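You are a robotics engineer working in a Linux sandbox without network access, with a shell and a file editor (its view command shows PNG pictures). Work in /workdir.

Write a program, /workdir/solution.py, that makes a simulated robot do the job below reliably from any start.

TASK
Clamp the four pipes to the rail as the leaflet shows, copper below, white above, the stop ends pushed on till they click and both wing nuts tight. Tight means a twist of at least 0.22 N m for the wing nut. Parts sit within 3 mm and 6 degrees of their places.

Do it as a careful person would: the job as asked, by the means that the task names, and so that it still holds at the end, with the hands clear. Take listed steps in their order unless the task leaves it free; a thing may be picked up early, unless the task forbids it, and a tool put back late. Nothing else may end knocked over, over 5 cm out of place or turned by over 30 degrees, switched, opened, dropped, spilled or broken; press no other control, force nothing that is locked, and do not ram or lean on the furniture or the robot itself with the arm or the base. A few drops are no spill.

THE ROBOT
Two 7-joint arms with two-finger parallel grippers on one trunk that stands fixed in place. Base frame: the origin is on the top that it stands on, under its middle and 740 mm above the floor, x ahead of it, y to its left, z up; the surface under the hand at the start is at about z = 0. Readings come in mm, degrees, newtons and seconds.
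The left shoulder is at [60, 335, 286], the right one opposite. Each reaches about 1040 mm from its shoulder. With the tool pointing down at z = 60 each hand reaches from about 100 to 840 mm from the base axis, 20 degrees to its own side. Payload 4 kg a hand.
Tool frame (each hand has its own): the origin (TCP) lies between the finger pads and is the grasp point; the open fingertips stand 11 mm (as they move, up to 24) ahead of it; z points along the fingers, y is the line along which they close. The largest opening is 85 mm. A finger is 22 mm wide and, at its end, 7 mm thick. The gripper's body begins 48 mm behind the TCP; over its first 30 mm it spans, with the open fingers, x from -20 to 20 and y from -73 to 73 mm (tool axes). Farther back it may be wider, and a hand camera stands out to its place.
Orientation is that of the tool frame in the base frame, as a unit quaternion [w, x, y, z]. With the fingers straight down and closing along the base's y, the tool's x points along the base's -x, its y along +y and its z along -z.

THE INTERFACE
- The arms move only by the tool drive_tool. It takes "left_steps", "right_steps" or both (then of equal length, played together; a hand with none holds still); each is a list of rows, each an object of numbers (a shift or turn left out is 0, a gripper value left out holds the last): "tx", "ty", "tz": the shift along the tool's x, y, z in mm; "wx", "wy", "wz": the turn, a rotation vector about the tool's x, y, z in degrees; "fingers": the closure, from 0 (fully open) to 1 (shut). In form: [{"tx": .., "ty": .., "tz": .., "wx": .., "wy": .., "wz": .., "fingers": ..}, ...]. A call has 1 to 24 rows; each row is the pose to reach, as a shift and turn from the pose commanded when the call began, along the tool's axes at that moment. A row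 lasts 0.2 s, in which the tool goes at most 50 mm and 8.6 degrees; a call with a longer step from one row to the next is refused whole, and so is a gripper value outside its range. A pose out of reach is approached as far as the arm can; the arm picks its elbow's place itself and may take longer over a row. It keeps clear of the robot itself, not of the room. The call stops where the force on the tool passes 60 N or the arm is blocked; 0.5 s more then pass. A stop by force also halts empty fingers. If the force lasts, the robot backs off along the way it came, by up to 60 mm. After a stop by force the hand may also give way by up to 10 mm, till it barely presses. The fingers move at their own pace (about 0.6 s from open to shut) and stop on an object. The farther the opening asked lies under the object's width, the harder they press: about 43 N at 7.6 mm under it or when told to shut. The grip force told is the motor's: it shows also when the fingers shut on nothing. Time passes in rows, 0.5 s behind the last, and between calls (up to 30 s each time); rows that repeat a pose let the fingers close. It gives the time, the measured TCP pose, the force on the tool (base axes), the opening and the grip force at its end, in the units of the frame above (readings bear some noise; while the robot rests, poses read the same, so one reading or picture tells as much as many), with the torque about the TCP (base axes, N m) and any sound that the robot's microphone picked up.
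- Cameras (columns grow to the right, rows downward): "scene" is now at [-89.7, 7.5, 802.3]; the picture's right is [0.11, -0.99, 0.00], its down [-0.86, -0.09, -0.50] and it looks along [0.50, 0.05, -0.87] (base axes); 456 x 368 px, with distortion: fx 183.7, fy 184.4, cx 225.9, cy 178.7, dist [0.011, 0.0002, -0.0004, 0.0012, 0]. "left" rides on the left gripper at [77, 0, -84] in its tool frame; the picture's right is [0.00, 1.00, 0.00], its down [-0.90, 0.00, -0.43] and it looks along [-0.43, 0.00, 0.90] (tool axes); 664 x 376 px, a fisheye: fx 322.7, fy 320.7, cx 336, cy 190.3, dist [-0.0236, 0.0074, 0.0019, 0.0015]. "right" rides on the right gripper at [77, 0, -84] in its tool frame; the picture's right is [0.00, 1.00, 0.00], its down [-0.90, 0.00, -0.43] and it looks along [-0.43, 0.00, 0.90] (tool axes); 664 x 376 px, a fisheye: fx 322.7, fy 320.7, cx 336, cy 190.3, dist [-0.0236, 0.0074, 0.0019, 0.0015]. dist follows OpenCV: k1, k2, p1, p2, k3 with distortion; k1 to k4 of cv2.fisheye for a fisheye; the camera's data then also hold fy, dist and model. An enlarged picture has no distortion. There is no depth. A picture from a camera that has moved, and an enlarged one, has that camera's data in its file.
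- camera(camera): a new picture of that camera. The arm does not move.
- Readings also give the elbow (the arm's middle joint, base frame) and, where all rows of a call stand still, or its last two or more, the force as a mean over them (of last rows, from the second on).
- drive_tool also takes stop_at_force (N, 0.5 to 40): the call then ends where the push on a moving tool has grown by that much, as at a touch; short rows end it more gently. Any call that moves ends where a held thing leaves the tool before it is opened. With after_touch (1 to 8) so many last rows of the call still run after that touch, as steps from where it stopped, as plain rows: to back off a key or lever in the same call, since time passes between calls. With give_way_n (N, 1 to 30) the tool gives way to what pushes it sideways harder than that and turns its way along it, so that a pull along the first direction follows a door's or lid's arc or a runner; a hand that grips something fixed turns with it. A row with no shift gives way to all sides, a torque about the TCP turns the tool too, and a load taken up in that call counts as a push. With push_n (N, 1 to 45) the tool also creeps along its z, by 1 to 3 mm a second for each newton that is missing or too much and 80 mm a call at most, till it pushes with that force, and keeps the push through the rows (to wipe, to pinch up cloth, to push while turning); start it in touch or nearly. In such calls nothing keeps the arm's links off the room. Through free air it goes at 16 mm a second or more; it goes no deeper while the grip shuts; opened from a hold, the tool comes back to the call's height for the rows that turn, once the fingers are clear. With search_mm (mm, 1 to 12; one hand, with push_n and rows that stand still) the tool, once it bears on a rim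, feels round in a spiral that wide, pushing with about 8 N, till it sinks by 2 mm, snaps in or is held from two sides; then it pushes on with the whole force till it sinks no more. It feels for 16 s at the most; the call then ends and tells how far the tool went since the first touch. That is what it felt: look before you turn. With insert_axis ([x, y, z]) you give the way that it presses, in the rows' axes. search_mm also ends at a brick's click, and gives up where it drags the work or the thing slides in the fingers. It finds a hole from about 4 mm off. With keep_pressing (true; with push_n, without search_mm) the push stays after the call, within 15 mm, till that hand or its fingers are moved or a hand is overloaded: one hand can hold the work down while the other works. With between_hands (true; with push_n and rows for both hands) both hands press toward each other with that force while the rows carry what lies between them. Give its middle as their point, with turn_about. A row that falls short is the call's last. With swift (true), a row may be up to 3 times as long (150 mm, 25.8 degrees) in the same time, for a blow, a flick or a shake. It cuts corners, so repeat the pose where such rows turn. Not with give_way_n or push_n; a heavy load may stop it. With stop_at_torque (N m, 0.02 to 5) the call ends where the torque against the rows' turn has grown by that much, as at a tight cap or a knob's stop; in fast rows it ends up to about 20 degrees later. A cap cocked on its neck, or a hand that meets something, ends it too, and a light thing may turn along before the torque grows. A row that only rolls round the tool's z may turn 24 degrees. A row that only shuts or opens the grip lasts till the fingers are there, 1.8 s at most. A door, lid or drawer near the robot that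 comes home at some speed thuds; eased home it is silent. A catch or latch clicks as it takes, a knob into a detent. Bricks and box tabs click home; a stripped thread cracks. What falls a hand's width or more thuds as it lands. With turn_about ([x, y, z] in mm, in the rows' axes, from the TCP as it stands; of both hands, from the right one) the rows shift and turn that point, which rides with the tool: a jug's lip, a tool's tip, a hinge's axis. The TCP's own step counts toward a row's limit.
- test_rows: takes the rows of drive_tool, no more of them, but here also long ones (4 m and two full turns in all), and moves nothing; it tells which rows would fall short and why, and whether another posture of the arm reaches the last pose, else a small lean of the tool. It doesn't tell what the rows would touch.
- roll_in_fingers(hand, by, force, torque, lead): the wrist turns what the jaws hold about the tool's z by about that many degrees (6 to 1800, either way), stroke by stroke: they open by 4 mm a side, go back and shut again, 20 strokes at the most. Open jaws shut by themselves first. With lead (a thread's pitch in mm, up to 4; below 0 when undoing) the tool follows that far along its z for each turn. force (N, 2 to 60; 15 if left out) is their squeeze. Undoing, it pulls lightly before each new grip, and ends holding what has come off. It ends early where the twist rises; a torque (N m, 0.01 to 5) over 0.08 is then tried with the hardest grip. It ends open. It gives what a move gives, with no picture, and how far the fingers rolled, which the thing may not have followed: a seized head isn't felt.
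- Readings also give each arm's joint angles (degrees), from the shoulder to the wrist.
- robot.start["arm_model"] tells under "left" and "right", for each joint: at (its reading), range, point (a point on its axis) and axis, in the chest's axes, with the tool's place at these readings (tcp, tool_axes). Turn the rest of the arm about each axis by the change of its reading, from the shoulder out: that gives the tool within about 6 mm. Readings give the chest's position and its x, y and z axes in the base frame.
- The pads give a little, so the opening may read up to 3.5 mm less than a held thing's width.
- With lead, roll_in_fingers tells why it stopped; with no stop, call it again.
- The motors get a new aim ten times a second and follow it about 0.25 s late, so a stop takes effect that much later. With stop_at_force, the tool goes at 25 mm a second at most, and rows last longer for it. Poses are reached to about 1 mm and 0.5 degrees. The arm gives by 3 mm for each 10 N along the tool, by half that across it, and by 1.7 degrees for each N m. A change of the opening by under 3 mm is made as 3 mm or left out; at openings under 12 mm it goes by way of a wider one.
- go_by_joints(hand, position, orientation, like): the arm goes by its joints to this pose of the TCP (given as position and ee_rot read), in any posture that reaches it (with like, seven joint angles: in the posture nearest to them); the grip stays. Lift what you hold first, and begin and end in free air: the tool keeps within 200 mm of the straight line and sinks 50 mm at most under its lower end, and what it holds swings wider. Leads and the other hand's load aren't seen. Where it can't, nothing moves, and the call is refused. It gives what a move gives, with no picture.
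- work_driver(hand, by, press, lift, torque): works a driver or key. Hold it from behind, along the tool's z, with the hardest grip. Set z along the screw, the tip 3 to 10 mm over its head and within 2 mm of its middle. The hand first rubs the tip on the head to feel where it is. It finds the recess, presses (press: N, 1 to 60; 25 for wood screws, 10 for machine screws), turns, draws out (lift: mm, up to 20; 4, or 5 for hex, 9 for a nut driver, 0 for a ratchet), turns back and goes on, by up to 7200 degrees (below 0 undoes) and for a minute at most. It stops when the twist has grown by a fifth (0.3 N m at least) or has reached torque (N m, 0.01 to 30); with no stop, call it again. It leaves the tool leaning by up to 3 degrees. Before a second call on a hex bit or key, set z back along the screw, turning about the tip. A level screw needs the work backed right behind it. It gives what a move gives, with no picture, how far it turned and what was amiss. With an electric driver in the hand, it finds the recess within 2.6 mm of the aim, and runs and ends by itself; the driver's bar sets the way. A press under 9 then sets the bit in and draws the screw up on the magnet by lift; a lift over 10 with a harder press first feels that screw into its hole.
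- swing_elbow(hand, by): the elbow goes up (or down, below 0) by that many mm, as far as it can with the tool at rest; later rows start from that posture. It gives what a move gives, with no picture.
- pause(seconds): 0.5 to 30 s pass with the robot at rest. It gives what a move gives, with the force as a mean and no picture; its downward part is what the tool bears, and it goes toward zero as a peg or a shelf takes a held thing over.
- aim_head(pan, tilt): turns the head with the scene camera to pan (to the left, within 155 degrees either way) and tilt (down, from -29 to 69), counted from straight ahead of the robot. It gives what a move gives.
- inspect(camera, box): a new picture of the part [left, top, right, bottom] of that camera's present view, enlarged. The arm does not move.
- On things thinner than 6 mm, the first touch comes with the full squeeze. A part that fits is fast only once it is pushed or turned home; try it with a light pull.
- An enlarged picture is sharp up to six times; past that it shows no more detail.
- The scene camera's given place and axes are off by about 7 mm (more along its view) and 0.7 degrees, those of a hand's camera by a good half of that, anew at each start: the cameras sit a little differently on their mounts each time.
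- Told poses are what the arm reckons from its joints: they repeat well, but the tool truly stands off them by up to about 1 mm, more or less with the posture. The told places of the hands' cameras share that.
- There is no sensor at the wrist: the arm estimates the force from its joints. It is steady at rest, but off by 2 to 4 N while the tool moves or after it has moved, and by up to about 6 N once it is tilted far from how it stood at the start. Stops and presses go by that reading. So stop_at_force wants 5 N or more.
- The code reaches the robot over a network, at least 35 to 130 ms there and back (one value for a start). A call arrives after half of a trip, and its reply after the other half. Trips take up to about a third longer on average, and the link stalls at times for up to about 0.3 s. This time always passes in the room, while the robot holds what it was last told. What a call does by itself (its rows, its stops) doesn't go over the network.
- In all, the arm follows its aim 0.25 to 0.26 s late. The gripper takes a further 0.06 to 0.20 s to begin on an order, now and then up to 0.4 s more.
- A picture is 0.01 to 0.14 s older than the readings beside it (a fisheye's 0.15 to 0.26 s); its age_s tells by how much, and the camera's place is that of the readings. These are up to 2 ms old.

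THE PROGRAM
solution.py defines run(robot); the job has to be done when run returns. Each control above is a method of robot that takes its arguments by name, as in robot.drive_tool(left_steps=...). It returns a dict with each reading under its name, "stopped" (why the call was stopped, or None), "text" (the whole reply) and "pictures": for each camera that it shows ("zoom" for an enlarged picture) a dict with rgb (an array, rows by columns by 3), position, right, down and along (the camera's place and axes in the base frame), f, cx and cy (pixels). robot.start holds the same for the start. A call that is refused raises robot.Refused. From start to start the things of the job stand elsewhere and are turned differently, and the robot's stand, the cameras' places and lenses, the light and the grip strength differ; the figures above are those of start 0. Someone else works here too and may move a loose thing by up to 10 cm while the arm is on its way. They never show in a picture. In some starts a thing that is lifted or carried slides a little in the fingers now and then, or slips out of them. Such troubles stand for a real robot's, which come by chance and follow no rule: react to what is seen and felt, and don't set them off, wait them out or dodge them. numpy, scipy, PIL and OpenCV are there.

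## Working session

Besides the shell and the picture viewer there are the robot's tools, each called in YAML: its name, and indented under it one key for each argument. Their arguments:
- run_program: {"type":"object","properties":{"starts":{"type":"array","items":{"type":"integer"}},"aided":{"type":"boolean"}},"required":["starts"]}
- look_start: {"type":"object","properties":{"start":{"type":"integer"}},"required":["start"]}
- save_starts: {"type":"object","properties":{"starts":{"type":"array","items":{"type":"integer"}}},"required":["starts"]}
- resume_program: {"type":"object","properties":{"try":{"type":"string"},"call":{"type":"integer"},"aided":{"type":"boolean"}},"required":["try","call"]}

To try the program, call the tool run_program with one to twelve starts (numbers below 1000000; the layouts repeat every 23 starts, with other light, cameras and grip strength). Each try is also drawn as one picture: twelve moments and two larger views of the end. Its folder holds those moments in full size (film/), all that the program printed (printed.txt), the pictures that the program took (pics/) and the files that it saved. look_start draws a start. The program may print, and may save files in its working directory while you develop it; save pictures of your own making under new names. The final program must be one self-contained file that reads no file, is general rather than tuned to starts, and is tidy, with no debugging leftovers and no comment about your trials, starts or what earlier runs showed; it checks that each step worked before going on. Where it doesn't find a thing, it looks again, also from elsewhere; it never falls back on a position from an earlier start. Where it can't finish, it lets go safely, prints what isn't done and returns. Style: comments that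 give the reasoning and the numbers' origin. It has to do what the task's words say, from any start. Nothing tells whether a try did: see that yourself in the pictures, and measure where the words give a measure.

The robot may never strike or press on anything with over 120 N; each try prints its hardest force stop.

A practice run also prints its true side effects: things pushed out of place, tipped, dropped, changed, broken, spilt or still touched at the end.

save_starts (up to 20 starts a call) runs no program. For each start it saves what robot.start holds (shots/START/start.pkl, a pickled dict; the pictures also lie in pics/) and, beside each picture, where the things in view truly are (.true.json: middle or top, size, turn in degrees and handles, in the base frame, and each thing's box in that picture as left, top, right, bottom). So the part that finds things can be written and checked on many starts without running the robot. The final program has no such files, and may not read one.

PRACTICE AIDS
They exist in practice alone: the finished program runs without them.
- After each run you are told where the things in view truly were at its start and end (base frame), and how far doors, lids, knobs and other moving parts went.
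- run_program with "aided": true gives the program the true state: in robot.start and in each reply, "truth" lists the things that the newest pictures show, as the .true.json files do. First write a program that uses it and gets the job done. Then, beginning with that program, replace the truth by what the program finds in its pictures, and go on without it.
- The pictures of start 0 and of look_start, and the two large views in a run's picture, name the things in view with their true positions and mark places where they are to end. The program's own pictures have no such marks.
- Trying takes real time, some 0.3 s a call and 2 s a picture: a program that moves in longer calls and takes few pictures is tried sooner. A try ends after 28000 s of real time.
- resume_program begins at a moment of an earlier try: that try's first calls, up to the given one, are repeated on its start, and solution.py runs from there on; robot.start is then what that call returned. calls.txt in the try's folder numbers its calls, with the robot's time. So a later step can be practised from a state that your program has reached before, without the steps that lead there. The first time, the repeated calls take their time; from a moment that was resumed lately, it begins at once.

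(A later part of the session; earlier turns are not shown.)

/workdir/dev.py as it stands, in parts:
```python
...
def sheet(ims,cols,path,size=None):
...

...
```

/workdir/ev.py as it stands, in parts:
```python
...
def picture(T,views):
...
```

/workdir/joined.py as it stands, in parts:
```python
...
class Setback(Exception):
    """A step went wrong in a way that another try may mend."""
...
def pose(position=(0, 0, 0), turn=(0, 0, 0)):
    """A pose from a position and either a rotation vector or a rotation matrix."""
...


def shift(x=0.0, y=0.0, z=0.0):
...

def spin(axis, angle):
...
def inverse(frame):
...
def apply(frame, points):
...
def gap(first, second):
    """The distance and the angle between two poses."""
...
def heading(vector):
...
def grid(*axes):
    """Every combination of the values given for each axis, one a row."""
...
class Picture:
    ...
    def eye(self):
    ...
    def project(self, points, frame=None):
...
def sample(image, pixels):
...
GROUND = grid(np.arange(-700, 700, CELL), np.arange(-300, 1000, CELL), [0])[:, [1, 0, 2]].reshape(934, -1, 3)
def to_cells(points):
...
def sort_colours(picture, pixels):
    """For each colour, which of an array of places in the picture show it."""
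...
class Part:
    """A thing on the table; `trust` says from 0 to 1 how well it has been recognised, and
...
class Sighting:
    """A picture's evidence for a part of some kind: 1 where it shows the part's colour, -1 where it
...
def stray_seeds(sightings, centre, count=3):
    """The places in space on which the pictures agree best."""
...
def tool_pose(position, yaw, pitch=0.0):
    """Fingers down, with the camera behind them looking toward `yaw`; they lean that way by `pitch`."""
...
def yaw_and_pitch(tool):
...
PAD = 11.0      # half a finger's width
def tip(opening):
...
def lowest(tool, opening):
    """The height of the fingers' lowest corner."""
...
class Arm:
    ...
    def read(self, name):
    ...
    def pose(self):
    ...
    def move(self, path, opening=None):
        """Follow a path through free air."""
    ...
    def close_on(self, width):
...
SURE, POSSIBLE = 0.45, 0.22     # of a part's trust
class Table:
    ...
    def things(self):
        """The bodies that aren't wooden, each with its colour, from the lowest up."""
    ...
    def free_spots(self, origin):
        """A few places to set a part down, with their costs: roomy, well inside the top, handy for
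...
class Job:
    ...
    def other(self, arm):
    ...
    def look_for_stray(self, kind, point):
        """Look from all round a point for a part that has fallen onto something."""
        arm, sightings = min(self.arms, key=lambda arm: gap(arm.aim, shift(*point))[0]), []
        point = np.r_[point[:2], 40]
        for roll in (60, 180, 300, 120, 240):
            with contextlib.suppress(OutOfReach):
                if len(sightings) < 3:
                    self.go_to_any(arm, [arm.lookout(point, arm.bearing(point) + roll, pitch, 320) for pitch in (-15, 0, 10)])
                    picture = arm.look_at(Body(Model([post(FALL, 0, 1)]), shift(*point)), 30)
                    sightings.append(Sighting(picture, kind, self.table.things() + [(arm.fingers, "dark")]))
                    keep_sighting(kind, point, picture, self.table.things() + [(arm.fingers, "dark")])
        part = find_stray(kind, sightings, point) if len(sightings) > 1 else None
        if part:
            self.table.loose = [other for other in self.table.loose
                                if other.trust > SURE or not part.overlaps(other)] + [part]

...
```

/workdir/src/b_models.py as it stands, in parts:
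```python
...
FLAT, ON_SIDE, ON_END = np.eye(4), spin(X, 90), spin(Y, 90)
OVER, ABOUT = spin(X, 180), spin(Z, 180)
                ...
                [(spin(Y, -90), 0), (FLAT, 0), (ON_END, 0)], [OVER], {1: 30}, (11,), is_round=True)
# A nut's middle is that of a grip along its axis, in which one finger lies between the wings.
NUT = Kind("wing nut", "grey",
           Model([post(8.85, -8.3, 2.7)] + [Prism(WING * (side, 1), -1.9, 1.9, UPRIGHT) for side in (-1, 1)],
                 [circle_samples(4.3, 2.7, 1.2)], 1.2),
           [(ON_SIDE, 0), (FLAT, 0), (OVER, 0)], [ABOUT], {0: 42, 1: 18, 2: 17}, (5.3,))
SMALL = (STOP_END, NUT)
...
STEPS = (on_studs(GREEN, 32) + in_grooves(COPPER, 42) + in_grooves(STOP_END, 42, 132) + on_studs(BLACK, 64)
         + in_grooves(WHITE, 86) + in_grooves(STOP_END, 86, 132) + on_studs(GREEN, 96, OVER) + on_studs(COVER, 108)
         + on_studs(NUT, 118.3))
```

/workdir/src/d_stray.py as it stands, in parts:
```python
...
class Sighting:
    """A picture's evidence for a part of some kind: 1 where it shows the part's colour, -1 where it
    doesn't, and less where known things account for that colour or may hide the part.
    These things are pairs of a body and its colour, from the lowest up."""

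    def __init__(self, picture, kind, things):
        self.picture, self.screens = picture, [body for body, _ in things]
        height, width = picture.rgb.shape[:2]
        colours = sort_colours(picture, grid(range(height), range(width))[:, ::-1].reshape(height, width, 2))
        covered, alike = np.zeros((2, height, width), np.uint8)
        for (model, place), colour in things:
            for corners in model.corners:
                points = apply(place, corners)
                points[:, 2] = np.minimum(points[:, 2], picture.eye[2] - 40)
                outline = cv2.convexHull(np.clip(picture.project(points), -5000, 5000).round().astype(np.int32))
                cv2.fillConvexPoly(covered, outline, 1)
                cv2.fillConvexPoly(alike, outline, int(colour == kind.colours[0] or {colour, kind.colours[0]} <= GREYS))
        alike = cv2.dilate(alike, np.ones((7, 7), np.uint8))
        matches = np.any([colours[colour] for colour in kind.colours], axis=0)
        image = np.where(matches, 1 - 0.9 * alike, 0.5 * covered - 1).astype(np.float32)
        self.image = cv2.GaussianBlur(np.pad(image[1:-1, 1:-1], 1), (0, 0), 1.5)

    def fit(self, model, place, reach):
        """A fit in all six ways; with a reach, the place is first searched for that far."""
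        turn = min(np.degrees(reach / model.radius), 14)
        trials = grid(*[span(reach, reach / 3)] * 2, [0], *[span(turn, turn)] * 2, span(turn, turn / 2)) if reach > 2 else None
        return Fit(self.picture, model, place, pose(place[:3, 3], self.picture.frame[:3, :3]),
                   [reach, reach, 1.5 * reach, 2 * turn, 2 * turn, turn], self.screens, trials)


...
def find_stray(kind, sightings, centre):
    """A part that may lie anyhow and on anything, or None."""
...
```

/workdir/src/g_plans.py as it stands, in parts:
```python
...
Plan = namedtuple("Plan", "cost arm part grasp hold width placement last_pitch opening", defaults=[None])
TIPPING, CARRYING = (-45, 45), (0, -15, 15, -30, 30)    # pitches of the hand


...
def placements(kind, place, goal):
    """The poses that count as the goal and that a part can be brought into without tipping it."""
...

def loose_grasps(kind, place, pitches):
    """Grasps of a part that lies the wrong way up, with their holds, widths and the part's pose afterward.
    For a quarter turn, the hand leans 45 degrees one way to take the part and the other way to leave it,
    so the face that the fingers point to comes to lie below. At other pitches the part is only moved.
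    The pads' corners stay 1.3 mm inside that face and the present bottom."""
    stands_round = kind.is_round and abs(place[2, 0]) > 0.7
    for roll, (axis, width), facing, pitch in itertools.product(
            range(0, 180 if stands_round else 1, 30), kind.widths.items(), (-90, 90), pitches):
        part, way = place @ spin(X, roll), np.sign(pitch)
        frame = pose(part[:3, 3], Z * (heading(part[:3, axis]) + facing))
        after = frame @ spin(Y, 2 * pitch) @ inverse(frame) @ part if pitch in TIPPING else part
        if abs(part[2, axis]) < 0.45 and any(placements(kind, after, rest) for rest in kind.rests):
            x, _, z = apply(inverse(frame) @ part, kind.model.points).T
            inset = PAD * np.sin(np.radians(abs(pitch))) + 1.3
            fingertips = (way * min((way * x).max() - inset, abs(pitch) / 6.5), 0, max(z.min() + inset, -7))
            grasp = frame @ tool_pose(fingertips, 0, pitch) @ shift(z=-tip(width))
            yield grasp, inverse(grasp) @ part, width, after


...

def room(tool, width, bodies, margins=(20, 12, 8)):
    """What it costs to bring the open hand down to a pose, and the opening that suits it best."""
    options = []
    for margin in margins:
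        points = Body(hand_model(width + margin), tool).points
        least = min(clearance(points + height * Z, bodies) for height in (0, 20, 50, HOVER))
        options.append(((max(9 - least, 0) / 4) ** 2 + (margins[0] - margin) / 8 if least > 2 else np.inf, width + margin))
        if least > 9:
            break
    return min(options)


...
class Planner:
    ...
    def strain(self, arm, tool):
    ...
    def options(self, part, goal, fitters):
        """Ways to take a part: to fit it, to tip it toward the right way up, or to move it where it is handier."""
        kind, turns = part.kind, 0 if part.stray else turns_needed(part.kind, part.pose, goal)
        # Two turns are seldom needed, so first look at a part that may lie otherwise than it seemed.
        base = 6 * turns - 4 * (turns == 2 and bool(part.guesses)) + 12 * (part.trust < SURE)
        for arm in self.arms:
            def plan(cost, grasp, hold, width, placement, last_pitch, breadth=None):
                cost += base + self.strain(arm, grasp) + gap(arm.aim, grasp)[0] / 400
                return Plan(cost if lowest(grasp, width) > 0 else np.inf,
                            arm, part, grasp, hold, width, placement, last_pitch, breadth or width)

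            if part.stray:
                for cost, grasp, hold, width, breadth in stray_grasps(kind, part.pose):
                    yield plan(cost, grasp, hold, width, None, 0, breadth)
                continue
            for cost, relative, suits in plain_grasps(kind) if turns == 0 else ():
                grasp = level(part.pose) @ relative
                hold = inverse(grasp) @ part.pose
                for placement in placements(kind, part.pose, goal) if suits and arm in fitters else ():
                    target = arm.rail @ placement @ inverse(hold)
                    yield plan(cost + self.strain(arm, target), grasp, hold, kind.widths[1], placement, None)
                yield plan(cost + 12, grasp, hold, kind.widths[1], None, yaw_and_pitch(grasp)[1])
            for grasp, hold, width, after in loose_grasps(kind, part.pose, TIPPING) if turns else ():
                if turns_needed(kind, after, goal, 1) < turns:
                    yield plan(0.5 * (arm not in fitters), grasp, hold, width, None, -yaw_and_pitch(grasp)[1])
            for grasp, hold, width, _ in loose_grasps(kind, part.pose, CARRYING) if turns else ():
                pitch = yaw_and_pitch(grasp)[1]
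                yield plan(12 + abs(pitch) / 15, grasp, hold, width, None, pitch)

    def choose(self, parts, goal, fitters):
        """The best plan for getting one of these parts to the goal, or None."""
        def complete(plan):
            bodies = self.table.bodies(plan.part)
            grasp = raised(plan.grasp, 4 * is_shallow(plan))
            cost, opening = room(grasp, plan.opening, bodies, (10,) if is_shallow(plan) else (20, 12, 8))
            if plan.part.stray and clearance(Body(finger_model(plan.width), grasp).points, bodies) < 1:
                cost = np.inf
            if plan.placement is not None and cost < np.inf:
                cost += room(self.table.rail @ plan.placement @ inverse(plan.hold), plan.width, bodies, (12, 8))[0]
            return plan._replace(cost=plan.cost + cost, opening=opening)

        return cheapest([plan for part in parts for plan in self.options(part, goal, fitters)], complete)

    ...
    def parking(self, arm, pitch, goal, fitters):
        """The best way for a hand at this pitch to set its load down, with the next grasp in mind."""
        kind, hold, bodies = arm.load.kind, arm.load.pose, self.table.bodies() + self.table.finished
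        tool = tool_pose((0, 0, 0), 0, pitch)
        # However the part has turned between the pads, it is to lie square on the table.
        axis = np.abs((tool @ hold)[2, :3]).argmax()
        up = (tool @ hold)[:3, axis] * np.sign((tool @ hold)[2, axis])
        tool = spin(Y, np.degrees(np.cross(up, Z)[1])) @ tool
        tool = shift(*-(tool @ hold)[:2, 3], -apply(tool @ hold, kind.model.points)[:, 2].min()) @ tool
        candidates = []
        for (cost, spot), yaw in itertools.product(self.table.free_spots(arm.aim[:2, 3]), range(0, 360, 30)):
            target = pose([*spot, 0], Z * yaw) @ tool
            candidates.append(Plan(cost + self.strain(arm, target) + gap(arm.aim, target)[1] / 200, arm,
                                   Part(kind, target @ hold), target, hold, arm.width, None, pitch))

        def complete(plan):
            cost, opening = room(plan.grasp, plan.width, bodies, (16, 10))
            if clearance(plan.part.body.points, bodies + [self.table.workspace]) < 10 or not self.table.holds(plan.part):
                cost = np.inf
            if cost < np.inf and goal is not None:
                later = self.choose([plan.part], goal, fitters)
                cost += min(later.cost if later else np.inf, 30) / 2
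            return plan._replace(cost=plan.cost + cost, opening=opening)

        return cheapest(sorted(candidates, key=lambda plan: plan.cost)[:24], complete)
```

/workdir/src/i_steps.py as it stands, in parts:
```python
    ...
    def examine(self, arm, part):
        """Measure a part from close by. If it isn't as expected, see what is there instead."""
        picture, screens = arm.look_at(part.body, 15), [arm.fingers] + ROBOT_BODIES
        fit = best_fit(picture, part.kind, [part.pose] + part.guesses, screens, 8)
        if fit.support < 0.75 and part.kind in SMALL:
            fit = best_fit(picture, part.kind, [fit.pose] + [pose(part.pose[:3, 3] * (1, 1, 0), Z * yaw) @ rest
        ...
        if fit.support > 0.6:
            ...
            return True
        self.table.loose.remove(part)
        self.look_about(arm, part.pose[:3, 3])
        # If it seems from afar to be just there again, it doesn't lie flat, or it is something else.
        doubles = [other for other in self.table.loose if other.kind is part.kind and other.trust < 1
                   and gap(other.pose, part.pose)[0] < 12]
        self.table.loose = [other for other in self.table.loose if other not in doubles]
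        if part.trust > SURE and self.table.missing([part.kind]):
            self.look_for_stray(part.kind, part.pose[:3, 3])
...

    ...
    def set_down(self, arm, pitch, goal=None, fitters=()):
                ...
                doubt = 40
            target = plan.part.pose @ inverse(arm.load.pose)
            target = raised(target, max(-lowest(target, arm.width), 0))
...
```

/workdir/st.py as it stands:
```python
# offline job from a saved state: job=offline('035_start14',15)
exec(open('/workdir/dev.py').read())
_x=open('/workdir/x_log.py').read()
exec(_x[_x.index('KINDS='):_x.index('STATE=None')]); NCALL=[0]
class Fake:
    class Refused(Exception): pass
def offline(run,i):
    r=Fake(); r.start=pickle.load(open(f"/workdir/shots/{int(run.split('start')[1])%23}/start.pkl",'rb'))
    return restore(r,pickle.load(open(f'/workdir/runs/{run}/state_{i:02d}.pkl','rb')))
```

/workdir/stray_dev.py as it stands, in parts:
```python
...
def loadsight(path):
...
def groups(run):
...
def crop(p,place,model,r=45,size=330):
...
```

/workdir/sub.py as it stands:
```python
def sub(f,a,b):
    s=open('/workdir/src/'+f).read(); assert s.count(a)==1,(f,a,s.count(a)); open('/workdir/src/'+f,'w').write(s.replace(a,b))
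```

View /workdir/o.png

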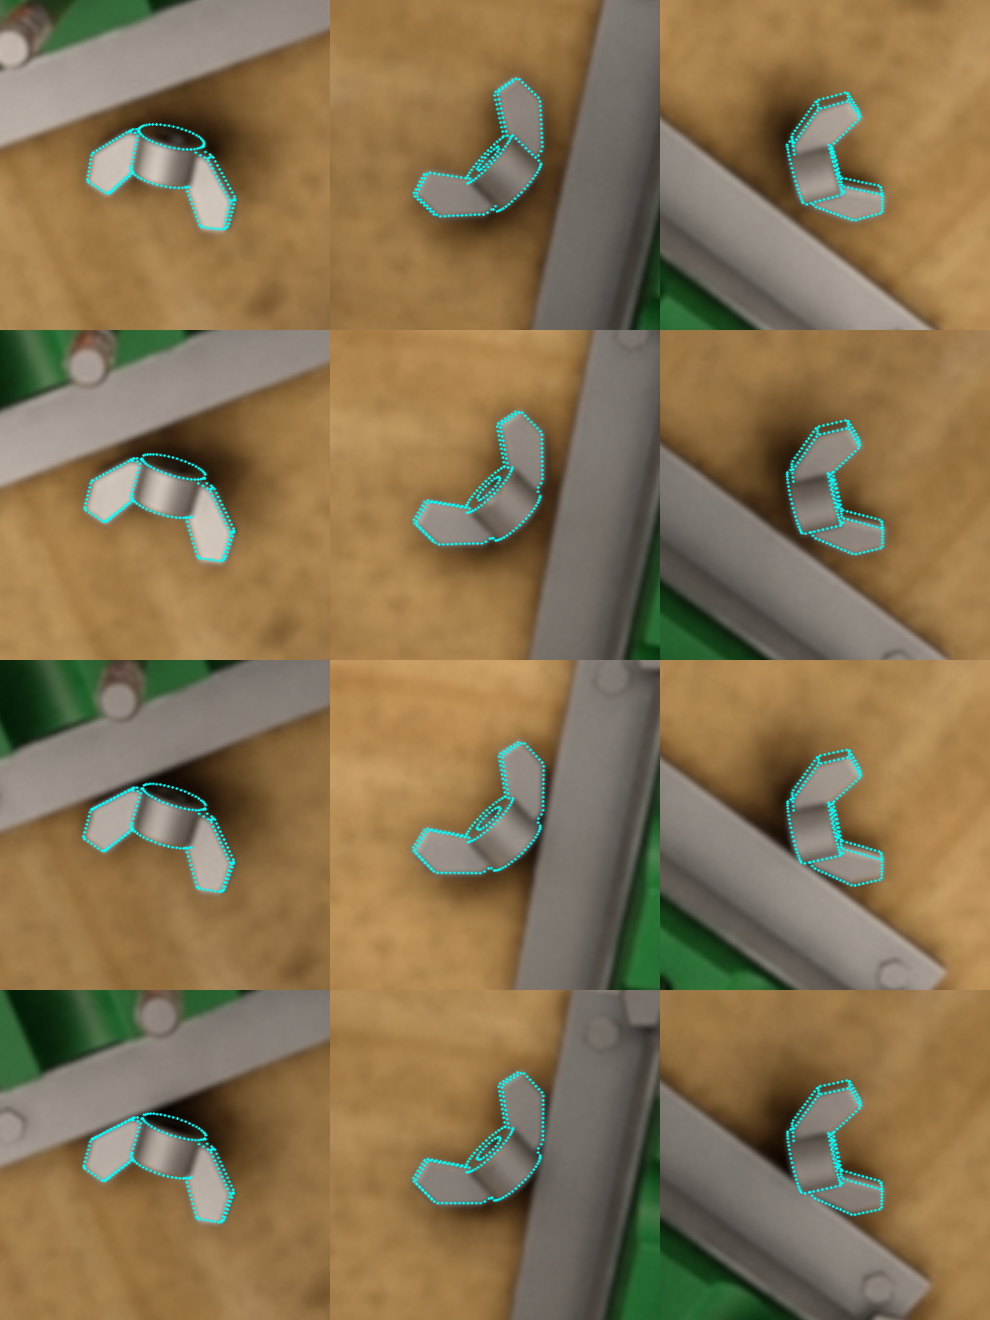

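```bash
cd /workdir && cp -r src src_038 && cat > /tmp/e.py <<'EOF'
import sys; sys.path.insert(0,'/workdir')
from sub import sub
sub('b_models.py','''# A nut's middle is that of a grip along its axis, in which one finger lies between the wings.
''','''# A nut's middle is that of a grip along its axis, in which one finger lies between the wings and
# gets 11 to 17 mm from the other. Its second rest is on the boss's rim and both wing tips.
''')
sub('b_models.py','''[(ON_SIDE, 0), (FLAT, 0), (OVER, 0)], [ABOUT], {0: 42, 1: 18, 2: 17}, (5.3,))''',
 '''[(ON_SIDE, 0), (spin(X, 125), 0), (FLAT, 0), (OVER, 0)], [ABOUT], {0: 42, 1: 18, 2: 15}, (5.3,))''')
sub('g_plans.py','''TIPPING, CARRYING = (-45, 45), (0, -15, 15, -30, 30)    # pitches of the hand
''','''PITCHES = (0, -15, 15, -30, 30)
PITCH_RANGE = (-60, 45)     # beyond it, the back of the hand or its camera meets the table


def tippings(kind):
    """Pairs of the hand's pitch as it takes a part, and the turn by which it then tips it. A nut rights
    itself from a tilt of up to 49 degrees, so the hand may leave the last 35 of a turn to it."""
    return [(45, 90), (-45, -90)] + [(15, 90), (0, 90), (-15, -90), (45, 125), (-45, -125)] * (kind is NUT)
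''')
s=open('/workdir/src/g_plans.py').read()
a=s.index('def loose_grasps'); b=s.index('def room(')
s=s[:a]+'''def loose_grasps(kind, place, moves):
    """Grasps of a part that lies the wrong way up, for some pairs of a pitch and a turn; with their costs,
    holds and widths, the hand's last pitch, and the part's pose afterward. The pads' corners stay inside
    the part's present bottom and the face that comes to lie below."""
    stands_round = kind.is_round and abs(place[2, 0]) > 0.7
    for roll, (axis, width), facing, (pitch, turn) in itertools.product(
            range(0, 180 if stands_round else 1, 30), kind.widths.items(), (-90, 90), moves):
        part, way = place @ spin(X, roll), np.sign(turn or pitch)
        frame = pose(part[:3, 3], Z * (heading(part[:3, axis]) + facing))
        after, slope = frame @ spin(Y, turn) @ inverse(frame) @ part, abs(part[2, axis])
        if slope < 0.45 and any(placements(kind, after, rest) for rest in kind.rests):
            x, _, z = apply(inverse(frame) @ part, kind.model.points).T
            sin, cos = PAD * np.abs([np.sin(np.radians(pitch)), np.cos(np.radians(pitch))])
            fingertips = (way * min((way * x).max() - (cos if turn else sin) - 1.3, abs(pitch) / 6.5), 0,
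                          max(z.min() + sin + 0.6, -8.5))
            grasp = frame @ tool_pose(fingertips, 0, pitch) @ shift(z=-tip(width))
            # The low wing of a rolled nut is easily missed by the corner of a leaning pad.
            cost = abs(pitch - turn - np.clip(pitch - turn, *PITCH_RANGE)) / 15 + slope * abs(pitch) / 2.5
            yield cost, grasp, inverse(grasp) @ part, width, pitch - turn, after


def turns_needed(kind, place, goal, most=2):
    if placements(kind, place, goal):
        return 0
    grasps = loose_grasps(kind, place, [move for move in tippings(kind) if abs(move[0]) == 45]) if most else ()
    return 1 + min((turns_needed(kind, after, goal, most - 1) for *_, after in grasps), default=np.inf)


'''+s[b:]
s=s.replace('CARRYING','PITCHES')
a=s.index('            for grasp, hold, width, after in loose_grasps(kind, part.pose, TIPPING)'); b=s.index('    def choose(')
s=s[:a]+'''            for cost, grasp, hold, width, pitch, after in loose_grasps(kind, part.pose, tippings(kind)) if turns else ():
                if turns_needed(kind, after, goal, 1) < turns:
                    yield plan(cost + 0.5 * (arm not in fitters), grasp, hold, width, None, pitch)
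            for cost, grasp, hold, width, pitch, _ in loose_grasps(kind, part.pose, moves) if turns else ():
                yield plan(cost + 12 + abs(pitch) / 15, grasp, hold, width, None, pitch)

'''+s[b:]
s=s.replace('''12 * (part.trust < SURE)
''','''12 * (part.trust < SURE)
        moves = [(pitch, 0) for pitch in PITCHES]
''')
a=s.index('        tool = tool_pose((0, 0, 0), 0, pitch)\n        # However'); b=s.index('        def complete(plan):\n            cost, opening = room(plan.grasp, plan.width, bodies, (16')
s=s[:a]+'''        # However the part has turned between the pads, it is to lie square on the table.
        held = tool_pose((0, 0, 0), 0, pitch) @ hold
        axis = np.abs(held[2, :3]).argmax()
        pitch -= np.degrees(np.cross(held[:3, axis] * np.sign(held[2, axis]), Z)[1])

        def on_table(pitch):
            turn = (tool_pose((0, 0, 0), 0, pitch) @ hold)[:3, :3]
            return pose(-Z * (kind.model.points @ turn[2]).min(), turn)

        lying, tool = on_table(pitch), on_table(np.clip(pitch, *PITCH_RANGE)) @ inverse(hold)
        candidates = []
        for (cost, spot), yaw in itertools.product(self.table.free_spots(arm.aim[:2, 3]), range(0, 360, 30)):
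            place = pose([*spot, 0], Z * yaw)
            candidates.append(Plan(cost + self.strain(arm, place @ tool) + gap(arm.aim, place @ tool)[1] / 200, arm,
                                   Part(kind, place @ lying), place @ tool, hold, arm.width, None, pitch))

'''+s[b:]
open('/workdir/src/g_plans.py','w').write(s)
sub('i_steps.py','target = plan.part.pose @ inverse(arm.load.pose)','target = plan.grasp @ plan.hold @ inverse(arm.load.pose)')
sub('i_steps.py','''        self.table.loose.remove(part)
        if short > 2.5:
            raise Setback(f"the {arm.side} hand met something on its way to the {part.kind.name}")
        arm.close_on(plan.width)
''','''        self.table.loose.remove(part)
        self.planner.barred.append((arm, plan.grasp))   # if it fails, the next try is to differ
        if short > 2.5:
            raise Setback(f"the {arm.side} hand met something on its way to the {part.kind.name}")
        arm.close_on(plan.width)
        self.planner.barred.pop()
''')
EOF
python /tmp/e.py && cat > t.py <<'EOF'
exec(open('/workdir/st.py').read())
import time
job=offline('038_start17',17); T=job.table; goal=STEPS[17][1]
for name,rest in (('side',NUT.rests[0]),('rolled',shift(z=8.85)@spin(Y,19)@shift(z=-8.85)@NUT.rests[0]),('tips',NUT.rests[1]),('over',NUT.rests[3])):
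  for xy in ((279,-181),(440,70),(620,-65)):
    line=[]
    for yaw in range(0,360,60):
        p=Part(NUT,pose([*xy,0],Z*yaw)@rest); T.loose=[p]; t=time.time()
        pl=job.planner.choose([p],goal,job.arms)
        line.append(f"{pl.arm.side[0]}{pl.cost:.0f} w{pl.width} {yaw_and_pitch(pl.grasp)[1]:.0f}>{pl.last_pitch:.0f}" if pl else 'NONE')
    print(name,xy,' | '.join(line),round(time.time()-t,2))
p=Part(NUT,pose([440,70,0],Z*0)@shift(z=8.85)@spin(Y,19)@shift(z=-8.85)@NUT.rests[0]); pl=job.planner.choose([p],goal,job.arms); a=pl.arm; a.load=Part(NUT,pl.hold); a.width=pl.width; T.loose=[]
print(lowest(pl.grasp,42),pl.hold[:3,3]); k=job.planner.parking(a,pl.last_pitch,goal,job.arms); print(k.cost,yaw_and_pitch(k.grasp),k.part.pose,k.grasp@k.hold,lowest(k.grasp,42))
EOF
python t.py
```

```text
side (279, -181) l9 w42 15>-75 | l20 w15 0>0 | l13 w42 0>-90 | l12 w42 0>-90 | l9 w42 45>-45 | l9 w42 15>-75 0.2
side (440, 70) r8 w42 15>-75 | r7 w42 45>-45 | l8 w42 45>-45 | l8 w42 45>-45 | r7 w42 45>-45 | l9 w42 15>-75 0.12
side (620, -65) r7 w42 -45>45 | r8 w42 15>-75 | r9 w42 15>-75 | r8 w42 15>-75 | r7 w42 -45>45 | l9 w42 15>-75 0.2
rolled (279, -181) l10 w42 0>-90 | l20 w15 0>0 | l13 w42 0>-90 | l12 w42 0>-90 | l14 w42 15>-75 | l10 w42 0>-90 0.08
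rolled (440, 70) r9 w42 0>-90 | r9 w42 0>-90 | r9 w42 0>-90 | r9 w42 0>-90 | r9 w42 0>-90 | l10 w42 0>-90 0.08
rolled (620, -65) r9 w42 0>-90 | r9 w42 0>-90 | r9 w42 0>-90 | r9 w42 0>-90 | r9 w42 0>-90 | l10 w42 0>-90 0.07
tips (279, -181) r15 w42 45>-80 | l23 w42 -30>-30 | l20 w42 0>0 | l20 w42 0>0 | l10 w42 45>-80 | l20 w42 0>0 0.36
tips (440, 70) r19 w42 0>0 | r8 w42 45>-80 | l9 w42 45>-80 | l9 w42 45>-80 | r8 w42 45>-80 | r19 w42 0>0 0.17
tips (620, -65) r9 w42 -45>80 | r19 w42 0>0 | r19 w42 0>0 | l9 w42 45>-80 | r8 w42 45>-80 | r19 w42 0>0 0.2
over (279, -181) l15 w42 15>-75 | l15 w42 45>-45 | l15 w42 15>-75 | l15 w42 15>-75 | l15 w42 45>-45 | l15 w42 15>-75 0.7
over (440, 70) l14 w42 45>-45 | r13 w42 45>-45 | l14 w42 45>-45 | l14 w42 45>-45 | r13 w42 45>-45 | l14 w42 45>-45 0.08
over (620, -65) r13 w42 -45>45 | r13 w42 45>-45 | r15 w42 15>-75 | r13 w42 -45>45 | r13 w42 -45>45 | r15 w42 15>-75 0.22
0.6023218776961876 [-4.    0.   14.14]
3.1744470936784506 (np.float64(-240.00000000000003), np.float64(-59.99999999999997)) [[  0.98  -0.19   0.   510.  ]
 [  0.19   0.98   0.    35.  ]
 [ -0.    -0.     1.     8.3 ]
 [  0.     0.     0.     1.  ]] [[  0.96  -0.13   0.25 510.  ]
 [  0.23   0.87  -0.43  35.  ]
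 [ -0.16   0.47   0.87  11.6 ]
 [  0.     0.     0.     1.  ]] 1.4258330249197613
```

```bash
cd /workdir && cat > t.py <<'EOF'
exec(open('/workdir/stray_dev.py').read())
ims=[]
for g in [groups('038_start17')[0],groups('038_start17')[1]]:
    S=[loadsight(f) for f in g]; kind,pt=S[0][:2]; s=[Sighting(p,kind,th) for _,_,p,th in S]
    seeds=stray_seeds(s,pt); print(g[0],pt,np.array(seeds))
    for x in s:
        im=x.picture.rgb[:,:,::-1].copy()
        for q in x.picture.project(np.array(seeds)): cv2.circle(im,tuple(int(v) for v in q),8,(0,0,255),2)
        ims.append(im)
    ims+=[cv2.cvtColor(((x.image+1)*127).astype(np.uint8),cv2.COLOR_GRAY2BGR) for x in s]
print([i.shape for i in ims[:3]])
sheet(ims,3,'o.png',460)
EOF
python t.py
```

```text
/workdir/runs/038_start17/sight_0768.pkl [416.55  78.65  40.  ] [[516.55 248.65   2.  ]
 [506.55 238.65  47.  ]
 [461.55 218.65   2.  ]]
/workdir/runs/038_start17/sight_0778.pkl [453.32  82.01  40.  ] [[538.32 252.01   2.  ]
 [528.32 242.01  47.  ]
 [523.32 222.01  87.  ]]
[(664, 664, 3), (664, 664, 3), (664, 664, 3)]
```

View /workdir/o.png

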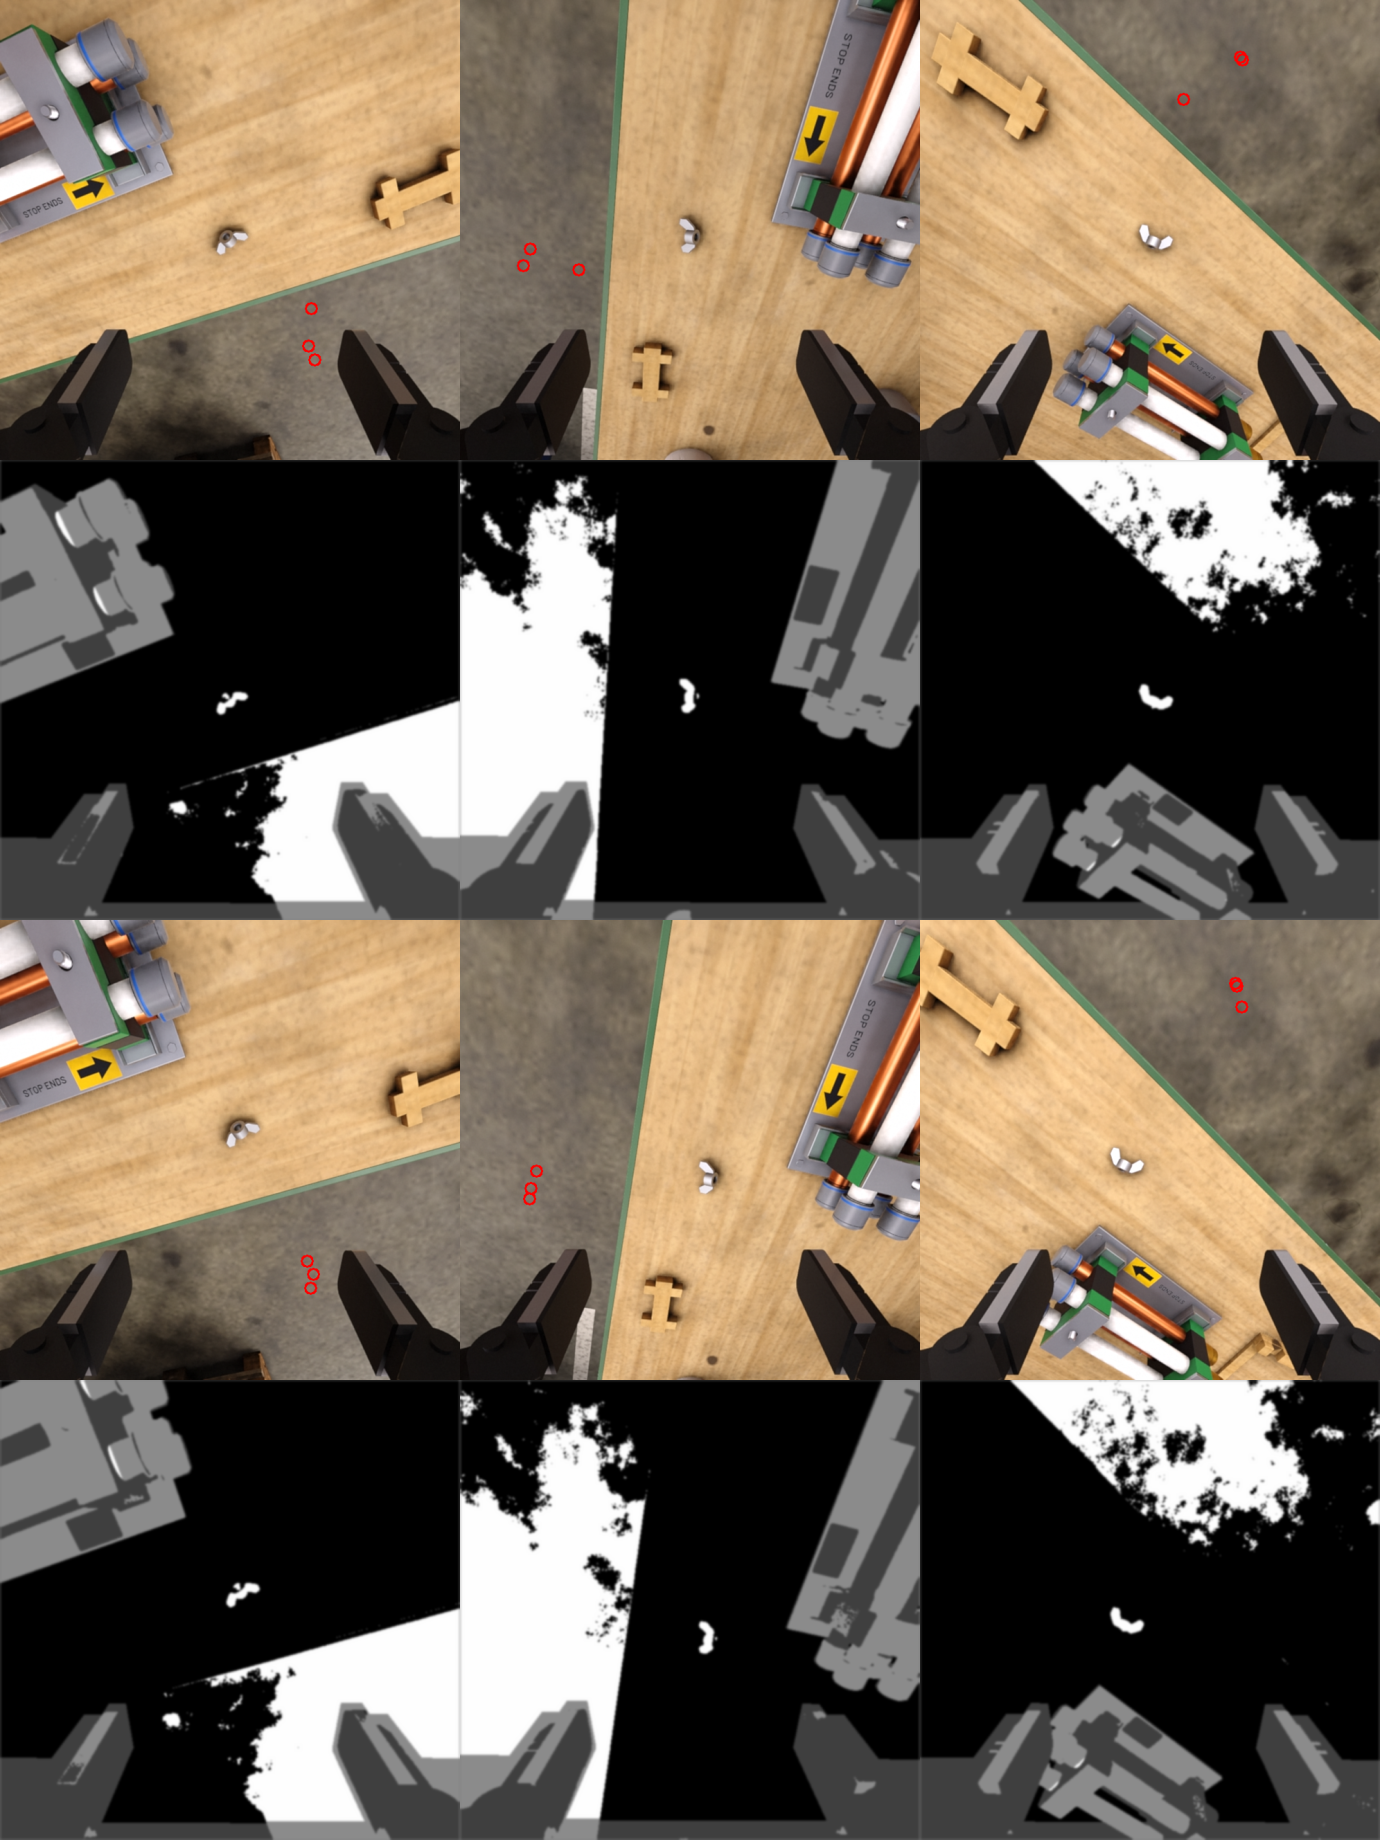

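```bash
cd /workdir && cat > /tmp/e.py <<'EOF'
import sys; sys.path.insert(0,'/workdir')
from sub import sub
sub('d_stray.py','''    doesn't, and less where known things account for that colour or may hide the part.
    These things are pairs of a body and its colour, from the lowest up."""

    def __init__(self, picture, kind, things):''','''    doesn't, and less where the floor or known things account for that colour, or may hide the part.
    `top` is the map of the table's top; `things` are pairs of a body and its colour, from the lowest up."""

    def __init__(self, picture, kind, top, things):''')
sub('d_stray.py','''        colours = sort_colours(picture, grid(range(height), range(width))[:, ::-1].reshape(height, width, 2))
        covered, alike = np.zeros((2, height, width), np.uint8)
''','''        pixels = grid(range(height), range(width))[:, ::-1].reshape(height, width, 2)
        colours = sort_colours(picture, pixels)
        rays = np.dstack([(pixels - picture.centre) / picture.focal, np.ones((height, width))]) @ picture.frame[:3, :3].T
        alike = 1 - sample(top, to_cells(picture.eye + rays * picture.eye[2] / np.maximum(-rays[..., 2:], 0.01)))
        covered = np.zeros_like(alike)
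''')
sub('h_job.py','Sighting(picture, kind, self.table.things()','Sighting(picture, kind, self.table.top, self.table.things()')
EOF
python /tmp/e.py; cat >> stray_dev.py <<'EOF'
def topof(run):
    d=pickle.load(open(sorted(glob.glob(f'/workdir/runs/{run}/state_*.pkl'))[-1],'rb')); return np.unpackbits(d['top'])[:GROUND[...,0].size].reshape(GROUND.shape[:2])
def log(*a,**k): print('   ',*[str(x).replace('np.float32','').replace('np.float64','') for x in a])
def tryall(run,sel=slice(None),r=45):
    ims=[]; top=topof(run)
    for g in (groups(run)[sel] if isinstance(sel,slice) else [groups(run)[i] for i in sel]):
        S=[loadsight(f) for f in g]; kind,pt=S[0][:2]; t=time.time()
        part=find_stray(kind,[Sighting(p,kind,top,th) for _,_,p,th in S],pt); print(g[0][-27:],kind.name,round(time.time()-t),(part.pose[2,:3],part.pose[:3,3]) if part else None)
        if part: ims+=[crop(p,part.pose,kind.model,kind.model.radius+22,230) for _,_,p,_ in S]+[np.zeros((230,230,3),np.uint8)]*(3-len(S))
    return ims
EOF
cat > t.py <<'EOF'
exec(open('/workdir/stray_dev.py').read())
ims=tryall('038_start17',[0,1,3,6])+tryall('038_start21',[5,6,8,12])+tryall('038_start19',[0,1])
sheet(ims,6,'o.png')
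EOF
python t.py
```

```text
    stray wing nut [((0.82), (0.55)), ((0.82), (0.55)), ((0.82), (0.55)), ((0.82), (0.55)), ((0.82), (0.55))]
/038_start17/sight_0768.pkl wing nut 13 (array([-0.02,  0.86, -0.5 ]), array([418.98,  76.2 ,   7.67]))
    stray wing nut [((0.79), (0.59)), ((0.79), (0.59)), ((0.79), (0.59)), ((0.79), (0.59)), ((0.79), (0.59))]
/038_start17/sight_0778.pkl wing nut 5 (array([-0.01,  0.86, -0.52]), array([418.94,  76.18,   8.01]))
    stray wing nut [((0.81), (0.59)), ((0.81), (0.59)), ((0.81), (0.59)), ((0.81), (0.59)), ((0.81), (0.59))]
/038_start17/sight_0807.pkl wing nut 9 (array([-0.  ,  0.86, -0.51]), array([418.92,  76.05,   8.19]))
    stray wing nut [((0.77), (0.55)), ((0.77), (0.55)), ((0.77), (0.55)), ((0.77), (0.53)), ((0.77), (0.53))]
/038_start17/sight_0856.pkl wing nut 9 (array([ 0.01,  0.86, -0.51]), array([419.18,  75.96,   8.74]))
    stray wing nut [((0.85), (0.43)), ((0.85), (0.43)), ((0.85), (0.43)), ((0.48), (0.52)), ((0.47), (0.52))]
/038_start21/sight_0780.pkl wing nut 5 (array([-0.02,  0.83, -0.55]), array([369.27, 165.44,   5.5 ]))
    stray wing nut [((0.81), (0.59)), ((0.58), (0.58)), ((0.56), (-0.16)), ((0.53), (-0.06)), ((0.52), (0.57))]
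/038_start21/sight_0799.pkl wing nut 8 (array([-0.  ,  0.86, -0.51]), array([369.12, 166.22,   5.23]))
    stray wing nut [((0.79), (0.62)), ((0.79), (0.62)), ((0.79), (0.62)), ((0.52), (0.52)), ((0.52), (0.52))]
/038_start21/sight_0838.pkl wing nut 8 (array([-0.02,  0.83, -0.56]), array([369.44, 166.25,   4.88]))
    stray wing nut [((0.81), (0.57)), ((0.81), (0.57)), ((0.59), (0.54)), ((0.59), (0.52)), ((0.5), (0.46))]
/038_start21/sight_1021.pkl wing nut 8 (array([-0.  ,  0.85, -0.52]), array([369.66, 166.12,   5.13]))
    stray white pipe [((0.8), (0.93)), ((0.8), (0.92)), ((0.8), (0.91)), ((0.8), (0.91)), ((0.8), (0.91))]
/038_start19/sight_0395.pkl white pipe 19 (array([0.  , 0.38, 0.93]), array([ 752.41, -417.21,   24.56]))
    stray stop end []
/038_start19/sight_0462.pkl stop end 0 NoneTraceback (most recent call last):
  File "/tmp/e.py", line 18, in <module>
    sub('h_job.py','Sighting(picture, kind, self.table.things()','Sighting(picture, kind, self.table.top, self.table.things()')
    ~~~^^^^^^^^^^^^^^^^^^^^^^^^^^^^^^^^^^^^^^^^^^^^^^^^^^^^^^^^^^^^^^^^^^^^^^^^^^^^^^^^^^^^^^^^^^^^^^^^^^^^^^^^^^^^^^^^^^^^^^^^
  File "/workdir/sub.py", line 2, in sub
    s=open('/workdir/src/'+f).read(); assert s.count(a)==1,(f,a,s.count(a)); open('/workdir/src/'+f,'w').write(s.replace(a,b))
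                                             ^^^^^^^^^^^^^
AssertionError: ('h_job.py', 'Sighting(picture, kind, self.table.things()', 0)
```

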